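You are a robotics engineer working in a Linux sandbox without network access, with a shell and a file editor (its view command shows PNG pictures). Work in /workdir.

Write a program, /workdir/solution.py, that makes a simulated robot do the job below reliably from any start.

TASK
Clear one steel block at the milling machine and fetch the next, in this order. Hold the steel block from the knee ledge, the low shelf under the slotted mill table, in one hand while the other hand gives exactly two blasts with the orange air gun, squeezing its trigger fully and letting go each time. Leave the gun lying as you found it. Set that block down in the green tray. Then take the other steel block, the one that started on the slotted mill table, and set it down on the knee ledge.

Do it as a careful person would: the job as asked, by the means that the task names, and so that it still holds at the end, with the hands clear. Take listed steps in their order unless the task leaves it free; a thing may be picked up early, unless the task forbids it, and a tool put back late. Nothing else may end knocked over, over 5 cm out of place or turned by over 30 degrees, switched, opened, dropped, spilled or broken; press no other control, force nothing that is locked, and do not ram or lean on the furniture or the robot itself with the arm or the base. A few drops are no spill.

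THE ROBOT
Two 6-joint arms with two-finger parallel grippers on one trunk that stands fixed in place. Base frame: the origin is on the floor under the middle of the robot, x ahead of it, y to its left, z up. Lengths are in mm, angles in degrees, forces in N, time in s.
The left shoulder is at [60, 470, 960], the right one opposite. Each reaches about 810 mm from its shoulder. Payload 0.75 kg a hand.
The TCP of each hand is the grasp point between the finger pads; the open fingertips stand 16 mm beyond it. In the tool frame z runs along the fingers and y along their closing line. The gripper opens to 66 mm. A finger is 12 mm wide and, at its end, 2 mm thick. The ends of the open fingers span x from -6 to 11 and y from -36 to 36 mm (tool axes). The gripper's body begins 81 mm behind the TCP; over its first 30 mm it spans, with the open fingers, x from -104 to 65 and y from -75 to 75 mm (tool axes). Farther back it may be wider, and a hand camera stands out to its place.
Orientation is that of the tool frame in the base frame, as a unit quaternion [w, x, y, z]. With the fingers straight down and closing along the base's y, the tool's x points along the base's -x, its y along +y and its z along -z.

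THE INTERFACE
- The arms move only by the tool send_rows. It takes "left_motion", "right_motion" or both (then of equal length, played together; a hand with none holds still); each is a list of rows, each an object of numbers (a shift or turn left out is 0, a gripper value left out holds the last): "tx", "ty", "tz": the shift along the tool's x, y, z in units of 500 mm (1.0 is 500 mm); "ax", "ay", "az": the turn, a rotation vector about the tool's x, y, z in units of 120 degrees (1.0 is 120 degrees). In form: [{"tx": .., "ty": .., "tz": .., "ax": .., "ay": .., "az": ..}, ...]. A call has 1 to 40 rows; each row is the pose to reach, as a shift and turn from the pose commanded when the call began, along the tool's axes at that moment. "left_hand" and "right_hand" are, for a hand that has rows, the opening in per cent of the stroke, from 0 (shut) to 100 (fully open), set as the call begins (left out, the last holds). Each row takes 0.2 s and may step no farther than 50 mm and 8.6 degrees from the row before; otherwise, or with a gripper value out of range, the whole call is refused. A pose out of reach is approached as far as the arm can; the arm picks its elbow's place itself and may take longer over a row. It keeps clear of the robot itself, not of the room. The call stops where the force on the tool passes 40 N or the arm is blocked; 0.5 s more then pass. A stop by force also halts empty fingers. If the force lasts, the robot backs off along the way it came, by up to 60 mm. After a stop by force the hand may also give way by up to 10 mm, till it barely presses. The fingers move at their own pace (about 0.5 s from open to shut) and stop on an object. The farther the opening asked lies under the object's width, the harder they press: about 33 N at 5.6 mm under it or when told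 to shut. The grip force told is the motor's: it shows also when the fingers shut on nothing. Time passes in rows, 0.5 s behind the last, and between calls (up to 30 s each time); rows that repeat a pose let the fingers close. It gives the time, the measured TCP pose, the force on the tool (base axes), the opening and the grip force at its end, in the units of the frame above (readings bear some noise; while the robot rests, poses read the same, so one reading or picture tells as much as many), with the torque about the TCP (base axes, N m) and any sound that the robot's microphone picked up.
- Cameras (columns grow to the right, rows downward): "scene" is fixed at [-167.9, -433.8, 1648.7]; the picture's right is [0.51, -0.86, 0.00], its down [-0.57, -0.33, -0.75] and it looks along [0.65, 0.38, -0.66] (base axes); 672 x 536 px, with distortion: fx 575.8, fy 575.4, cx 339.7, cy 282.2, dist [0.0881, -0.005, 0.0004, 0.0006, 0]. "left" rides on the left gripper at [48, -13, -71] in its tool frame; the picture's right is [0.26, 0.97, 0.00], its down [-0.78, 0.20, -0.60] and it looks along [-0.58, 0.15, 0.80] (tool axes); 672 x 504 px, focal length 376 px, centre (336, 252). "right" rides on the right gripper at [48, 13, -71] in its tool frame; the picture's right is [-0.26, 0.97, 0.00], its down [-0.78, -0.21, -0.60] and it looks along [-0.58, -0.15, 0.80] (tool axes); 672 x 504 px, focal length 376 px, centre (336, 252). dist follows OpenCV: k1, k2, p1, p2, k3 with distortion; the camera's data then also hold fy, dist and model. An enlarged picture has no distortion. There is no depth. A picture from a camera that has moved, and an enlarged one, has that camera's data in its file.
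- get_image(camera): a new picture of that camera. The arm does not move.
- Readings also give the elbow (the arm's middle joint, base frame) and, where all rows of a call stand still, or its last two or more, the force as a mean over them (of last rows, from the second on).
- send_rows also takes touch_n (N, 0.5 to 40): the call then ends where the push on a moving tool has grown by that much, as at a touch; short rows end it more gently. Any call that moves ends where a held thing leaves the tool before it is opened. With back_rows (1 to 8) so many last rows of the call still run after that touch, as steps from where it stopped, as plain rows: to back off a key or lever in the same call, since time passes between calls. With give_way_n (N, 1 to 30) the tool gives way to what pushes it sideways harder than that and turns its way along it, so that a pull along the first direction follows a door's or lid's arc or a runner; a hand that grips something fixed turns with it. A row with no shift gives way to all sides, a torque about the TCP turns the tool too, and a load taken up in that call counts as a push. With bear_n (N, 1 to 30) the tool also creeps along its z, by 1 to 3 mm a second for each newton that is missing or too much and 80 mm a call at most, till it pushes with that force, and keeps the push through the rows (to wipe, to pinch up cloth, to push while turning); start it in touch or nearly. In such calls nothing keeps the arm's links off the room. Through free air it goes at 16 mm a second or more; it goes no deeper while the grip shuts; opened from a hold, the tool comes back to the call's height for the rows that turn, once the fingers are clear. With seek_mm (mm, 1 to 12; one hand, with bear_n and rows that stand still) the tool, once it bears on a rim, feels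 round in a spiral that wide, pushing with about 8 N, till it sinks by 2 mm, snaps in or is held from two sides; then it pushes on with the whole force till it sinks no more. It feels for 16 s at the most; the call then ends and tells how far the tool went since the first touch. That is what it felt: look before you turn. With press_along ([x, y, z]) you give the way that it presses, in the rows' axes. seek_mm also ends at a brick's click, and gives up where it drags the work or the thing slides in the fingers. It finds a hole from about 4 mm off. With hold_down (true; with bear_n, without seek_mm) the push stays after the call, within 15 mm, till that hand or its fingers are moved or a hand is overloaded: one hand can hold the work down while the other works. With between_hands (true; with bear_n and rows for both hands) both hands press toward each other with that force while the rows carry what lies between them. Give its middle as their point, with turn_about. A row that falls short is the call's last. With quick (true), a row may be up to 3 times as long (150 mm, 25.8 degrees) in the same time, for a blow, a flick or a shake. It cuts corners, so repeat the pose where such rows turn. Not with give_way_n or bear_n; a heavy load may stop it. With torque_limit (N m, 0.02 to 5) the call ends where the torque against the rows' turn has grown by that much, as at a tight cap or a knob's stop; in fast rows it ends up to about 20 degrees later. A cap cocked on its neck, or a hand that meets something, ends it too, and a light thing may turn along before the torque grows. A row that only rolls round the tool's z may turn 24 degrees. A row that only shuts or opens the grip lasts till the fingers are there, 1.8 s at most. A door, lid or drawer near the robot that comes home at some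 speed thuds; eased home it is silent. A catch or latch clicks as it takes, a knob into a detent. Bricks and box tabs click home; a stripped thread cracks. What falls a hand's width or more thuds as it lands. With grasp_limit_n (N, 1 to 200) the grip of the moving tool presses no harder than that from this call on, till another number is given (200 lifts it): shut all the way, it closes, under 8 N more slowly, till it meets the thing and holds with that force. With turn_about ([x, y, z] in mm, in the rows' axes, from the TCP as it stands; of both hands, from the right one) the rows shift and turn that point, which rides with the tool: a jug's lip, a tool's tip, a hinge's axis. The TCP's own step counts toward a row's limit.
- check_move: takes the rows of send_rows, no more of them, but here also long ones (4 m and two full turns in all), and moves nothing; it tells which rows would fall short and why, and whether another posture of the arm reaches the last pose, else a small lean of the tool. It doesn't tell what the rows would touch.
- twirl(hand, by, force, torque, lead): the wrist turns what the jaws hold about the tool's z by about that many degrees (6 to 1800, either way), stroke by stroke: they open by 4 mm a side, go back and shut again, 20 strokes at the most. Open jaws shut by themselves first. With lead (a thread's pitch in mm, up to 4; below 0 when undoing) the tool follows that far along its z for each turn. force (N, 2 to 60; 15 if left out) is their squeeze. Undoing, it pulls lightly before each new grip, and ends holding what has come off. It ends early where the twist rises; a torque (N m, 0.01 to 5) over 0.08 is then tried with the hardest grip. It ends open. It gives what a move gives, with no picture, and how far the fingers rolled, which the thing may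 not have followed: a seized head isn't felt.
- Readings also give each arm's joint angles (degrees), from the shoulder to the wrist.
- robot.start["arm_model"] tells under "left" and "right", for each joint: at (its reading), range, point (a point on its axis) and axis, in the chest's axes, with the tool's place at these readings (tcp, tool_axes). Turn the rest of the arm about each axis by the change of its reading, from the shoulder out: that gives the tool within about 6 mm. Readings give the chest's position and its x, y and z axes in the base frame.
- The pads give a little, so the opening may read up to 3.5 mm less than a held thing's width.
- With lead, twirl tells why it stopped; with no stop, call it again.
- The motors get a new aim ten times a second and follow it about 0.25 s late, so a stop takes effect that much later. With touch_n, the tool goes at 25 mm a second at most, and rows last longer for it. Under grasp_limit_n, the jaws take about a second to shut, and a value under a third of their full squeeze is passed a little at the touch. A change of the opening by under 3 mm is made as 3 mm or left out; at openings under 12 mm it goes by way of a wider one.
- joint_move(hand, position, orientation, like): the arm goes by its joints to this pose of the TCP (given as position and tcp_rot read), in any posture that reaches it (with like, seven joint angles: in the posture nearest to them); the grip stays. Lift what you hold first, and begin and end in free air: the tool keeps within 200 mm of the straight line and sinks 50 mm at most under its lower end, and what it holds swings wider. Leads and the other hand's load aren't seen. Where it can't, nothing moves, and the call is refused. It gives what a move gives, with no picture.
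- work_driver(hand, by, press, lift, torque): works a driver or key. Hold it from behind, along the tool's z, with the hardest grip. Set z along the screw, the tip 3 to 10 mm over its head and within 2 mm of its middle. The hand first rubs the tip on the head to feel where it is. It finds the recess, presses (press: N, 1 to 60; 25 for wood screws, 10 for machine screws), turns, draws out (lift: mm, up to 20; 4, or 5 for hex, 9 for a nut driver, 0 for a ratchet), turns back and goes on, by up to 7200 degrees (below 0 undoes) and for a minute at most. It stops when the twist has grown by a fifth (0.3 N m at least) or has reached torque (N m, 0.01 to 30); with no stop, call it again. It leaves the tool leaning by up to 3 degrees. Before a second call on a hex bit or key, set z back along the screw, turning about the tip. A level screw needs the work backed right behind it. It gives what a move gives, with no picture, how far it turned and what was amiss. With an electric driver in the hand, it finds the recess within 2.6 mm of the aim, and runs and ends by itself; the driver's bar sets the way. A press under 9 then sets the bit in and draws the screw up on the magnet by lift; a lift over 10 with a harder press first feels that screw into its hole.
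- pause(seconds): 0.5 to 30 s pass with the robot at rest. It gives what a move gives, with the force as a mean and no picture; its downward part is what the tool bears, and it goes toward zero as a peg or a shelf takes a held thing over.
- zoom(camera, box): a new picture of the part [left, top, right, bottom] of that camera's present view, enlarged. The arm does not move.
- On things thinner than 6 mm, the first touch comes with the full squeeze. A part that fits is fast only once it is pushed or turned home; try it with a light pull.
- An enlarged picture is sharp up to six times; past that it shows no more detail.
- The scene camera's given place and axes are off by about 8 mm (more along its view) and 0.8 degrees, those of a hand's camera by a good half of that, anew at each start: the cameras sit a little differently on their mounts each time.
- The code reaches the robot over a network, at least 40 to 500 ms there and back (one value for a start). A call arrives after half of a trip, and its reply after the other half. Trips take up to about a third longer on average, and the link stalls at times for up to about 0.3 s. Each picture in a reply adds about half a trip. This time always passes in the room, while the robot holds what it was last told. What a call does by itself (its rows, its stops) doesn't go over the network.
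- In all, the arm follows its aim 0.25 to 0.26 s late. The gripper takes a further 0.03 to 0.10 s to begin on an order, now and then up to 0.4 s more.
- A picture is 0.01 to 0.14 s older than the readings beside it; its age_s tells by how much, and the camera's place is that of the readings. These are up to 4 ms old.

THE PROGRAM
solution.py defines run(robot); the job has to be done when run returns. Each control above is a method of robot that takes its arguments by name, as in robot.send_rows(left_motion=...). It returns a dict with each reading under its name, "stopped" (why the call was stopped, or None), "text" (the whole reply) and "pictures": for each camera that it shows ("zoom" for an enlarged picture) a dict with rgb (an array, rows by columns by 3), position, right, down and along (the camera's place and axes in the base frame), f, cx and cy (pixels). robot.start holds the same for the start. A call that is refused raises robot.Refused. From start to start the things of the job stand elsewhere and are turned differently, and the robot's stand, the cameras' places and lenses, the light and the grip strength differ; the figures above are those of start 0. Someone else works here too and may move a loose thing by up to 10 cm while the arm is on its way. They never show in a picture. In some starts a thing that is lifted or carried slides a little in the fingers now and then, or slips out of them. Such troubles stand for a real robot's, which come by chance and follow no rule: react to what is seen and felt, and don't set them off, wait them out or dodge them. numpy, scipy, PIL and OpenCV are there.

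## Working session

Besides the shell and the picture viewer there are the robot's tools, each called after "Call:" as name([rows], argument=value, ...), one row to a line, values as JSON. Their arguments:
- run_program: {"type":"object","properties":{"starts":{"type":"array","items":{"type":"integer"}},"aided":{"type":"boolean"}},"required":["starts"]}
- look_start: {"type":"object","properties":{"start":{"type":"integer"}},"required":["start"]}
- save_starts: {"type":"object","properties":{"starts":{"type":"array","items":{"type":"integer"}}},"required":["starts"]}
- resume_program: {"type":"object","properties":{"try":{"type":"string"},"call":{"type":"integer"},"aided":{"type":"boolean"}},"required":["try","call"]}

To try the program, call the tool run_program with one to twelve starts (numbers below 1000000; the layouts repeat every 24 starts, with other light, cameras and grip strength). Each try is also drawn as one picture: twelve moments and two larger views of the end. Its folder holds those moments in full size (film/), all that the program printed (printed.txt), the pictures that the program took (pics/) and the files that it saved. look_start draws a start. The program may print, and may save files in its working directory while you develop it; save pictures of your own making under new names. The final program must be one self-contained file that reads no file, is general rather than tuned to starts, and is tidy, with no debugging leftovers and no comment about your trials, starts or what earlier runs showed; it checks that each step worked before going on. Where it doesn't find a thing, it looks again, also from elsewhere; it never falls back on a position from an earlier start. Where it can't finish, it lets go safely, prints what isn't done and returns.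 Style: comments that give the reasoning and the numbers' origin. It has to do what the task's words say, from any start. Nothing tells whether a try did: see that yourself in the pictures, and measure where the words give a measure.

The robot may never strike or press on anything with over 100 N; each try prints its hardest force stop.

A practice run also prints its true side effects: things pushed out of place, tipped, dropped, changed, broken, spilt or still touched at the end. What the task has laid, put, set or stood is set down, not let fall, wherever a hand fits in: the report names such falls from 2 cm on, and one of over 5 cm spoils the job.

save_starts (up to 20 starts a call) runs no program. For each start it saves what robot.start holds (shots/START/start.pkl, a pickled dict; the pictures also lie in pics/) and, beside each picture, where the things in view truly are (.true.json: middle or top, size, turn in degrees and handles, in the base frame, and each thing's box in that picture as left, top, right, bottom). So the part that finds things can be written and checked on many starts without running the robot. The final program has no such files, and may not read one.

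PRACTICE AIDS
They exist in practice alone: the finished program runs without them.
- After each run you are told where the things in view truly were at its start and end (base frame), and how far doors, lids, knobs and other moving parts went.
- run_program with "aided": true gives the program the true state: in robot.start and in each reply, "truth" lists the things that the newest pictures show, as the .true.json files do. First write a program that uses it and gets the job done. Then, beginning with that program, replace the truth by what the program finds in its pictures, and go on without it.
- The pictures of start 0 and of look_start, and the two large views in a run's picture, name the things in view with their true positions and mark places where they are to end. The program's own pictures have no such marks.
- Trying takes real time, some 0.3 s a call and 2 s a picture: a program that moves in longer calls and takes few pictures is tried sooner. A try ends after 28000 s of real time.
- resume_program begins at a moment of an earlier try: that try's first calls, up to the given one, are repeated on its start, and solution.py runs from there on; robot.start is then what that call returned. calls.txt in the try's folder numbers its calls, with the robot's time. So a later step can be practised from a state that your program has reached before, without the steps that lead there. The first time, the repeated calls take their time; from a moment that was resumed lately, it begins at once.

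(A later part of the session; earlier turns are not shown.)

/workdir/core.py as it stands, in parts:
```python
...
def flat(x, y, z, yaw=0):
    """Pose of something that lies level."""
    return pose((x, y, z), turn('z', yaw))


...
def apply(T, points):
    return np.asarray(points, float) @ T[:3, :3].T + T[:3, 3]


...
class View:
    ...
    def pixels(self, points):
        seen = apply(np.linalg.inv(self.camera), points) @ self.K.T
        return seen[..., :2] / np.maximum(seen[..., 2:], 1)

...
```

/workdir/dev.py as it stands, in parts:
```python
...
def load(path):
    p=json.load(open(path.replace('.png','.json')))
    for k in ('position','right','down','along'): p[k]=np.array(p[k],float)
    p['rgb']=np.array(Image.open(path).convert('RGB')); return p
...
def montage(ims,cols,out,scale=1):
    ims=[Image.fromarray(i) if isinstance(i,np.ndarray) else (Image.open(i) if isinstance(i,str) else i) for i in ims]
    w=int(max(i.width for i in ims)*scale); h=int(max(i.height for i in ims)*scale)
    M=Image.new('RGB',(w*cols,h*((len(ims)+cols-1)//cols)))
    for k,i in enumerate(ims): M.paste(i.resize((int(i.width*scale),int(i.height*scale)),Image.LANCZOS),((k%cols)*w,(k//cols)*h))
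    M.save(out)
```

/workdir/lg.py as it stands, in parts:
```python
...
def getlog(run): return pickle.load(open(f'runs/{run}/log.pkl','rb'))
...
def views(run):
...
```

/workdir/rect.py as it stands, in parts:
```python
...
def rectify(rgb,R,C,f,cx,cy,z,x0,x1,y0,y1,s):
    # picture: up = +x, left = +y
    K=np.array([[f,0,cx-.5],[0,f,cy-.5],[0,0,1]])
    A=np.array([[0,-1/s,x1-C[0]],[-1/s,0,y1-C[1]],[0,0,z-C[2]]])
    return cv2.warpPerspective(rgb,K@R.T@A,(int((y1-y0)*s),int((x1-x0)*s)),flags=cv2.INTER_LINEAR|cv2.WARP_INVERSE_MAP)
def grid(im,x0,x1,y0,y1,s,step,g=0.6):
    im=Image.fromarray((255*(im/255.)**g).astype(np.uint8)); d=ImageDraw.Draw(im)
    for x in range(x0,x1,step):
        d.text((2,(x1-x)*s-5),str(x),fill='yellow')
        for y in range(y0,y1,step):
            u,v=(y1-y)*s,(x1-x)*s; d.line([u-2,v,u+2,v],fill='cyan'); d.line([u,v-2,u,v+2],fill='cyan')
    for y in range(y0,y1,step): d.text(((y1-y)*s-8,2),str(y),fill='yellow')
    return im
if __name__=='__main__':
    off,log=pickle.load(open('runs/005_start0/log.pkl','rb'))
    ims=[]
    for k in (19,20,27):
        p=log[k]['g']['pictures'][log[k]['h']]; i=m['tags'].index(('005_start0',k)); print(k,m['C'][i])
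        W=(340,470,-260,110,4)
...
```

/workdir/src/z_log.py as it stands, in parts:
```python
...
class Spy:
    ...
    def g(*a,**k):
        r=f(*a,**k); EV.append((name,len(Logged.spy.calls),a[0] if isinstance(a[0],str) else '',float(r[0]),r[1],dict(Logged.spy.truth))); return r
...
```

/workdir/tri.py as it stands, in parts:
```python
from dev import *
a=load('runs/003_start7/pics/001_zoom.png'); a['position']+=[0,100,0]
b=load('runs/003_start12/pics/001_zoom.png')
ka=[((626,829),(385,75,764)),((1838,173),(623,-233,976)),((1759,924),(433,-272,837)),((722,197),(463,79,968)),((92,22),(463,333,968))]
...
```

```bash
cd /workdir && cat > t3.py <<'E'
from lg import *
runs=['007_start0','008_start1','008_start16','008_start23','008_start4']
ims=[]
for r in runs:
    V=views(r)
    L=getlog(r); print(r,len(V), L['machine'] is not None)
    for k in (6,7,10,len(V)-1):
        ims.append(V[k].rgb)
montage(ims,4,'my/g.png',0.6)
E
python t3.py
```

```text
Traceback (most recent call last):
  File "/workdir/t3.py", line 6, in <module>
    L=getlog(r); print(r,len(V), L['machine'] is not None)
                                 ~^^^^^^^^^^^
KeyError: 'machine'
```

View /workdir/my/g.png

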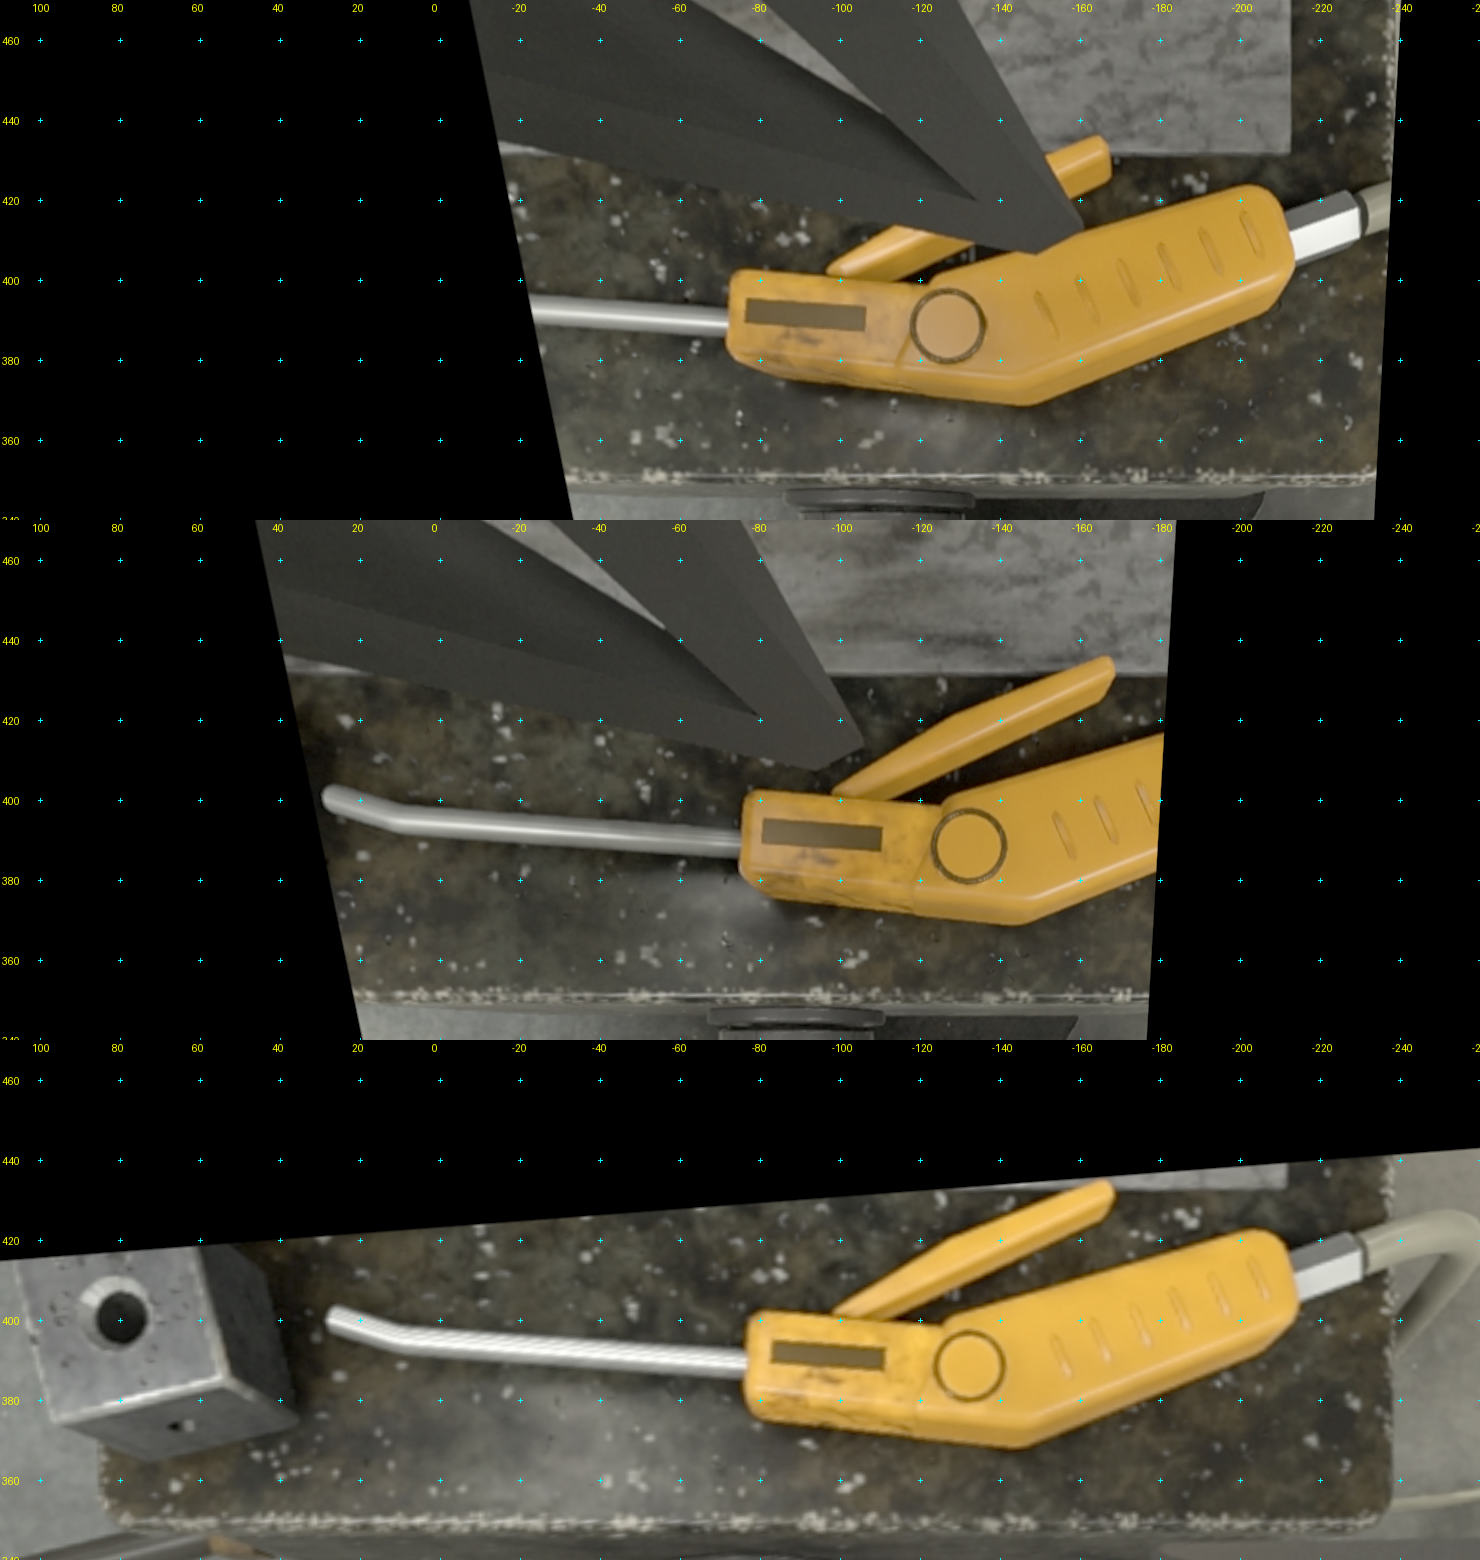

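```bash
cd /workdir && cat > t3.py <<'E'
from lg import *
runs=['007_start0','008_start1','008_start16','008_start23','008_start4']
ims=[]
for r in runs:
    V=views(r)
    L=getlog(r); print(r,len(V))
    for k in (6,7,10,min(len(V)-1,22)):
        ims.append(V[k].rgb)
montage(ims,4,'my/g2.png',0.5)
E
python t3.py
```

```text
007_start0 28
008_start1 23
008_start16 17
008_start23 72
008_start4 22
```

View /workdir/my/g2.png

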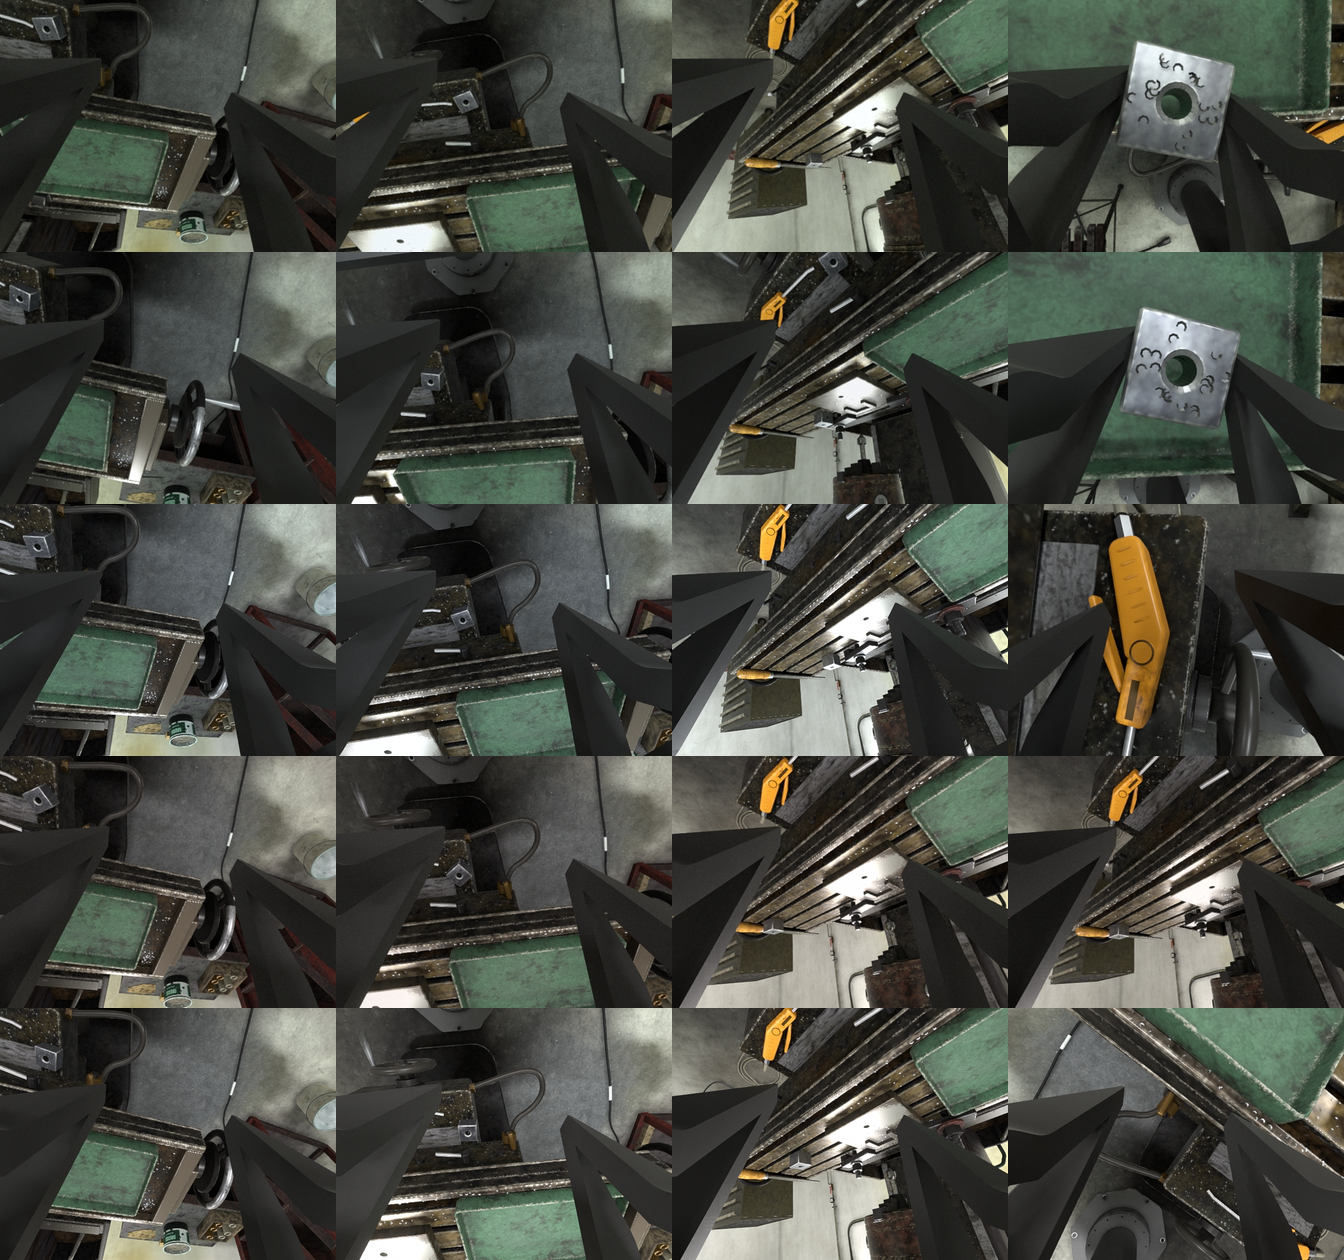

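```bash
cd /workdir && cat > t3.py <<'E'
from lg import *
def green(rgb):
    r,g,b=cv2.GaussianBlur(rgb.astype(np.float32),(0,0),1.5).transpose(2,0,1)
    return (g-0.6*r-0.4*b)/(g+15)
ims=[]
for s in range(28):
    p=load(f'shots/{s}/pics/000_left.png'); c=green(p['rgb'])
    T={t['name']:t for t in json.load(open(f'shots/{s}/pics/000_left.true.json'))['things'] if 'centre' in t}
    if 'green tray' in T:
        l,t,r,b=T['green tray']['box']; m=np.zeros(c.shape,bool); m[max(t-25,0):b+25,max(l-25,0):r+25]=1
        ins=c[m]; ins=ins[ins>0.08]
        print(s,'tray',np.percentile(ins,[10,50,90]).round(2),len(ins),'other',np.percentile(c[~m],[10,50,90,99]).round(2))
    if s%4==3: ims.append(np.clip(c*800+50,0,255).astype(np.uint8))
for r in ['007_start0','008_start1','008_start23','008_start4']:
    V=views(r)
    for k in (6,7,10,min(len(V)-1,22)):
        c=green(V[k].rgb); o=V[k].rgb//2; o[c>0.11]=(0,255,0); ims.append(o)
montage(ims[7:],4,'my/g2.png',0.4)
E
python t3.py
```

```text
0 tray [0.1  0.17 0.23] 4041 other [-0.01  0.05  0.08  0.11]
2 tray [0.11 0.18 0.22] 4263 other [-0.04  0.02  0.05  0.08]
3 tray [0.13 0.2  0.23] 33744 other [0.02 0.04 0.05 0.07]
4 tray [0.13 0.18 0.21] 28803 other [-0.01  0.01  0.03  0.05]
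5 tray [0.14 0.21 0.23] 32523 other [0.02 0.04 0.06 0.08]
6 tray [0.12 0.18 0.21] 6762 other [-0.06  0.    0.03  0.06]Traceback (most recent call last):
  File "/workdir/t3.py", line 10, in <module>
    l,t,r,b=T['green tray']['box']; m=np.zeros(c.shape,bool); m[max(t-25,0):b+25,max(l-25,0):r+25]=1
            ~~~~~~~~~~~~~~~^^^^^^^
KeyError: 'box'
```

View /workdir/my/g2.png

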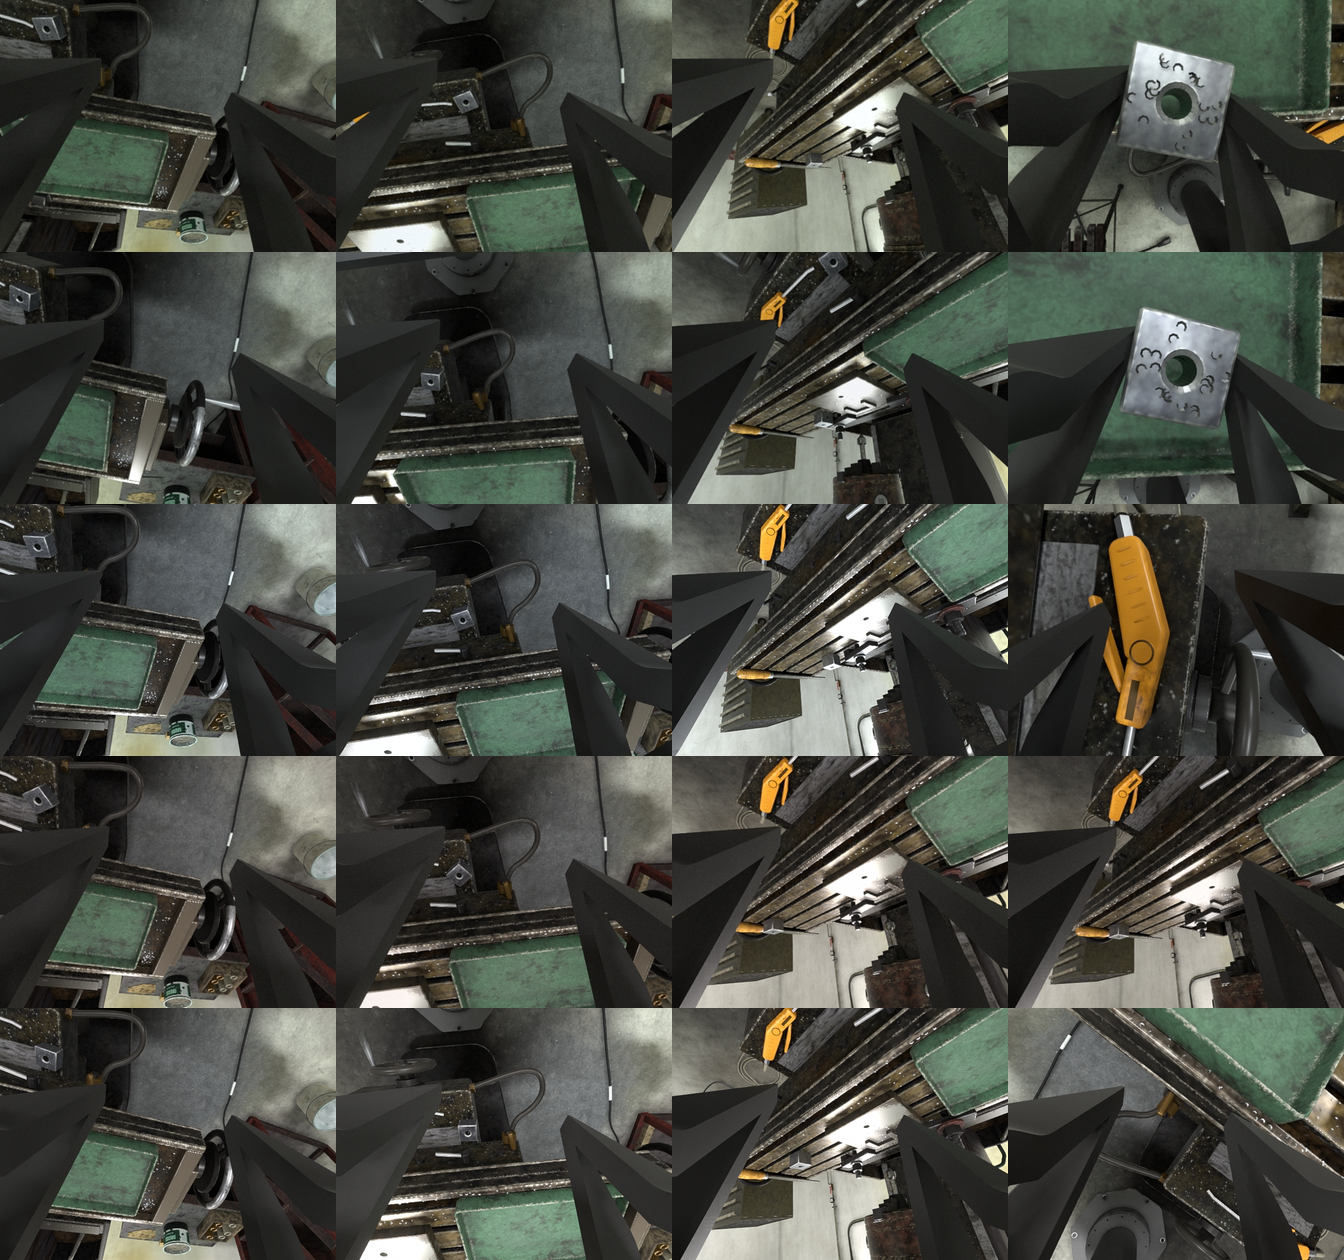

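```bash
cd /workdir && cat > t3.py <<'E'
from lg import *
def green(rgb):
    r,g,b=cv2.GaussianBlur(rgb.astype(np.float32),(0,0),1.5).transpose(2,0,1)
    c=(g-0.6*r-0.4*b)/(g+15)
    return c-np.percentile(c,25)
ims=[]
for s in range(28):
    p=load(f'shots/{s}/pics/000_left.png'); c=green(p['rgb'])
    T={t['name']:t for t in json.load(open(f'shots/{s}/pics/000_left.true.json'))['things'] if 'box' in t}
    if 'green tray' in T:
        l,t,r,b=T['green tray']['box']; m=np.zeros(c.shape,bool); m[max(t-25,0):b+25,max(l-25,0):r+25]=1
        ins=c[m]; ins=ins[ins>0.06]
        if len(ins)>8000: print(s,'tray',np.percentile(ins,[10,50,90]).round(2),len(ins),'other',np.percentile(c[~m],[10,50,90,99]).round(2))
for r in ['007_start0','008_start1','008_start23','008_start4']:
    V=views(r)
    for k in (6,7,10,min(len(V)-1,22)):
        c=green(V[k].rgb); o=V[k].rgb//2; o[c>0.08]=(0,255,0); ims.append(o)
montage(ims,4,'my/g3.png',0.35)
E
python t3.py
```

```text
3 tray [0.11 0.17 0.2 ] 33358 other [-0.01  0.01  0.03  0.04]
4 tray [0.12 0.18 0.21] 29693 other [-0.01  0.01  0.03  0.05]
5 tray [0.11 0.18 0.2 ] 32171 other [-0.01  0.01  0.03  0.05]
8 tray [0.11 0.17 0.21] 29111 other [-0.01  0.01  0.03  0.05]
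9 tray [0.11 0.18 0.2 ] 31199 other [-0.01  0.01  0.03  0.04]
13 tray [0.11 0.17 0.2 ] 28338 other [-0.01  0.01  0.03  0.05]
15 tray [0.11 0.18 0.21] 28169 other [-0.01  0.01  0.03  0.05]
16 tray [0.1  0.17 0.21] 29476 other [-0.01  0.01  0.03  0.04]
17 tray [0.11 0.18 0.21] 26182 other [-0.01  0.01  0.03  0.1 ]
18 tray [0.12 0.18 0.21] 31376 other [-0.01  0.01  0.04  0.06]
19 tray [0.12 0.19 0.21] 32230 other [-0.01  0.01  0.03  0.05]
20 tray [0.11 0.18 0.21] 28595 other [-0.01  0.01  0.03  0.04]
21 tray [0.11 0.18 0.21] 27358 other [-0.01  0.01  0.03  0.05]
22 tray [0.1  0.17 0.2 ] 25806 other [-0.01  0.01  0.03  0.05]
23 tray [0.12 0.18 0.21] 32067 other [-0.01  0.01  0.03  0.05]
26 tray [0.11 0.18 0.21] 27057 other [-0.01  0.01  0.03  0.05]
27 tray [0.11 0.17 0.21] 36402 other [-0.01  0.01  0.03  0.04]
```

View /workdir/my/g3.png

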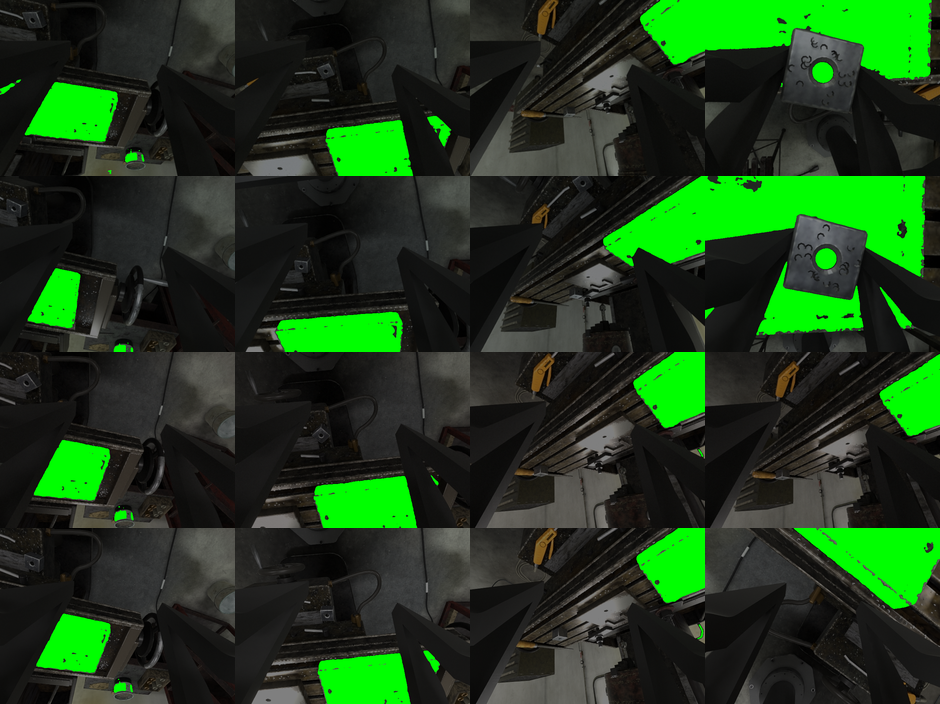

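```bash
cd /workdir && cat > t4.py <<'E'
from lg import *
m=pickle.load(open('my/map2.pkl','rb'))
X=m['X'][m['good']]-[350,-74,0]
k=(X[:,0]>240)&(X[:,0]<420)&(X[:,1]>-200)&(X[:,1]<-20)&(X[:,2]>948)&(X[:,2]<1060)
print(k.sum()); print(X[k][np.argsort(X[k][:,2])].round().astype(int).tolist())
# views that see the clamp
ims=[]
for r in ['007_start0','008_start1','008_start16','008_start4']:
    V=views(r); L=getlog(r); M=L.get('machine'); M=flat(350,-74,0) if M is None else M
    for k,v in enumerate(V):
        P=apply(M,(320,-110,970)); u=v.pixels(P); d=apply(np.linalg.inv(v.camera),P)
        if d[2]>50 and 20<u[0]<650 and 20<u[1]<490 and v.free[int(u[1]),int(u[0])]: print(r,k,u.round(),d[2].round(),apply(np.linalg.inv(M),v.camera[:3,3]).round())
print(m.keys())
for i,t in enumerate(m['tags']):
    d=m['R'][i].T@(np.array([670,-184,970])-m['C'][i]); u=d[:2]/d[2]*376+[336,252]
    if d[2]>50 and 20<u[0]<650 and 20<u[1]<490: print(t,u.round(),d[2].round(),(m['C'][i]-[350,-74,0]).round())
E
python t4.py
```

```text
85
[[324, -103, 948], [322, -115, 950], [340, -168, 951], [300, -74, 951], [323, -120, 951], [319, -136, 952], [241, -67, 952], [329, -152, 952], [311, -144, 954], [288, -63, 954], [400, -92, 955], [328, -166, 956], [281, -68, 956], [275, -39, 958], [278, -59, 958], [274, -40, 959], [348, -38, 959], [265, -59, 959], [259, -66, 959], [294, -66, 959], [283, -63, 959], [269, -64, 960], [287, -31, 960], [276, -56, 960], [291, -61, 960], [278, -50, 960], [278, -50, 960], [304, -42, 960], [284, -49, 960], [274, -56, 960], [275, -32, 960], [292, -42, 961], [314, -38, 961], [251, -62, 961], [278, -49, 961], [293, -35, 961], [264, -59, 961], [293, -35, 961], [244, -62, 961], [259, -23, 962], [243, -62, 962], [257, -71, 962], [241, -22, 962], [241, -66, 963], [303, -48, 964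], [383, -152, 964], [320, -49, 964], [301, -33, 964], [287, -57, 964], [274, -61, 965], [259, -32, 965], [291, -86, 966], [296, -57, 966], [262, -29, 967], [378, -26, 967], [297, -24, 968], [265, -38, 968], [302, -21, 969], [271, -25, 970], [296, -52, 970], [300, -40, 970], [331, -151, 972], [311, -98, 972], [296, -54, 973], [310, -121, 973], [296, -58, 973], [346, -155, 974], [277, -59, 975], [318, -115, 976], [317, -107, 977], [316, -110, 977], [316, -124, 977], [331, -123, 977], [335, -167, 979], [325, -126, 980], [307, -110, 980], [324, -95, 980], [336, -129, 980], [267, -60, 981], [316, -116, 981], [331, -91, 982], [321, -99, 984], [323, -134, 984], [323, -118, 1015], [324, -117, 1018]]
007_start0 4 [113. 231.] 381.0 [ -84. -140. 1149.]
007_start0 10 [389. 286.] 521.0 [ -86.  176. 1151.]
008_start1 0 [517. 426.] 398.0 [ -94. -208. 1190.]
008_start1 10 [333. 342.] 569.0 [ -83.  280. 1140.]
008_start16 4 [ 94. 237.] 373.0 [ -88. -134. 1145.]
008_start16 10 [372. 297.] 526.0 [ -85.  183. 1152.]
008_start4 4 [104. 217.] 386.0 [ -95. -133. 1153.]
008_start4 10 [366. 302.] 523.0 [ -90.  176. 1144.]
dict_keys(['R', 'C', 'X', 'good', 'inl', 'tags', 'desc'])
('005_start0', 15) [552. 418.] 391.0 [ -93. -214. 1195.]
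('005_start0', 16) [ 67. 439.] 346.0 [ -98. -166. 1151.]
('005_start0', 22) [634. 394.] 339.0 [ -98. -101. 1140.]
('005_start0', 32) [ 76. 122.] 191.0 [ 245. -264. 1140.]
('005_start15', 15) [552. 409.] 392.0 [ -95. -207. 1193.]
('005_start15', 16) [ 72. 446.] 350.0 [-107. -161. 1146.]
('005_start15', 22) [637. 392.] 337.0 [ -96.  -95. 1139.]
('005_start15', 32) [ 87. 138.] 198.0 [ 245. -269. 1140.]
(7, '001_zoom.png') [464. 237.] 1040.0 [-653. -261. 1460.]
(7, '002_zoom.png') [464. 237.] 1041.0 [-654. -259. 1460.]
(7, '003_zoom.png') [464. 237.] 1040.0 [-652. -261. 1461.]
(7, '004_zoom.png') [464. 237.] 1041.0 [-653. -261. 1460.]
(12, '001_zoom.png') [290. 216.] 1176.0 [-280.  607. 1705.]
(12, '002_zoom.png') [290. 216.] 1175.0 [-280.  607. 1705.]
(12, '003_zoom.png') [290. 216.] 1175.0 [-280.  607. 1705.]
(12, '004_zoom.png') [290. 216.] 1178.0 [-283.  607. 1708.]
(22, '001_zoom.png') [232. 189.] 1036.0 [  58.  757. 1574.]
(22, '002_zoom.png') [232. 189.] 1036.0 [  58.  757. 1574.]
(22, '003_zoom.png') [232. 189.] 1035.0 [  58.  757. 1574.]
(22, '004_zoom.png') [232. 189.] 1035.0 [  58.  756. 1574.]
(0, 'right') [435. 416.] 420.0 [ -93. -100. 1199.]
(0, 'scene') [407. 235.] 1087.0 [-518. -354. 1651.]
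(2, 'right') [456. 437.] 422.0 [-114. -128. 1194.]
(2, 'scene') [412. 274.] 878.0 [ -60. -734. 1490.]
(4, 'right') [438. 408.] 432.0 [-101.  -98. 1204.]
(4, 'scene') [472. 293.] 766.0 [ -51. -618. 1494.]
(5, 'right') [437. 414.] 462.0 [-118. -146. 1243.]
(5, 'scene') [253. 182.] 1053.0 [ -28.  653. 1675.]
(6, 'right') [454. 430.] 433.0 [-118. -125. 1208.]
(6, 'scene') [444. 226.] 972.0 [-376. -273. 1688.]
(9, 'right') [450. 405.] 425.0 [ -99.  -94. 1197.]
(9, 'scene') [432. 273.] 859.0 [-129. -698. 1461.]
(10, 'right') [412. 421.] 424.0 [ -94.  -81. 1198.]
(10, 'scene') [238. 246.] 1092.0 [ 162.  761. 1671.]
(11, 'right') [418. 419.] 432.0 [-101. -110. 1203.]
(11, 'scene') [403. 261.] 1233.0 [ -147. -1017.  1697.]
(12, 'right') [422. 419.] 425.0 [ -97.  -92. 1197.]
(12, 'scene') [290. 216.] 1176.0 [-281.  607. 1706.]
(13, 'right') [420. 442.] 412.0 [ -92. -110. 1198.]
(13, 'scene') [212. 232.] 977.0 [ 169.  659. 1640.]
(15, 'right') [451. 419.] 423.0 [-103. -107. 1197.]
(15, 'scene') [257. 223.] 1087.0 [ -21.  794. 1525.]
(16, 'right') [420. 477.] 364.0 [ -78.  -74. 1135.]
(16, 'scene') [410. 278.] 1141.0 [ -40. -853. 1793.]
(17, 'right') [423. 416.] 432.0 [-101.  -96. 1204.]
(17, 'scene') [473. 285.] 765.0 [ -60. -611. 1491.]
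(18, 'right') [418. 413.] 421.0 [ -82.  -74. 1205.]
(18, 'scene') [405. 221.] 1016.0 [-391. -274. 1706.]
(19, 'right') [442. 463.] 410.0 [-108. -134. 1195.]
(19, 'scene') [286. 245.] 1505.0 [-309. 1037. 1743.]
(20, 'left') [ 23. 396.] 405.0 [-121.  121. 1202.]
(20, 'right') [423. 387.] 442.0 [ -92.  -94. 1216.]
(20, 'scene') [420. 290.] 1123.0 [ 211. -985. 1718.]
(21, 'right') [424. 415.] 429.0 [-103. -100. 1194.]
(21, 'scene') [292. 221.] 1113.0 [-148.  759. 1509.]
(22, 'left') [ 38. 401.] 416.0 [-122.  130. 1205.]
(22, 'right') [436. 418.] 428.0 [-104.  -99. 1200.]
(22, 'scene') [232. 189.] 1036.0 [  57.  757. 1574.]
(23, 'right') [440. 412.] 415.0 [ -91.  -85. 1186.]
(23, 'scene') [382. 238.] 1413.0 [-784. -585. 1733.]
```

```bash
cd /workdir && cat > t4.py <<'E'
from rect import *
off,log=pickle.load(open('runs/005_start0/log.pkl','rb'))
p=log[32]['g']['pictures'][log[32]['h']]; i=m['tags'].index(('005_start0',32))
C=m['C'][i]-[350,-74,0]
W=(220,400,-220,-40,3)
ims=[grid(rectify(p['rgb'],m['R'][i],C,p['f'],p['cx'],p['cy'],z,*W),*W,20,0.7) for z in (978,)]
ims.append(Image.fromarray(p['rgb']))
import glob
for f in ('runs/003_start7/pics','runs/003_start12/pics'):
    print(sorted(glob.glob(f+'/*.png')))
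montage(ims,2,'my/g4.png')
E
python t4.py
```

```text
['runs/003_start7/pics/000_left.png', 'runs/003_start7/pics/000_right.png', 'runs/003_start7/pics/000_scene.png', 'runs/003_start7/pics/001_zoom.png', 'runs/003_start7/pics/002_zoom.png', 'runs/003_start7/pics/003_zoom.png', 'runs/003_start7/pics/004_zoom.png']
['runs/003_start12/pics/000_left.png', 'runs/003_start12/pics/000_right.png', 'runs/003_start12/pics/000_scene.png', 'runs/003_start12/pics/001_zoom.png', 'runs/003_start12/pics/002_zoom.png', 'runs/003_start12/pics/003_zoom.png', 'runs/003_start12/pics/004_zoom.png']
```

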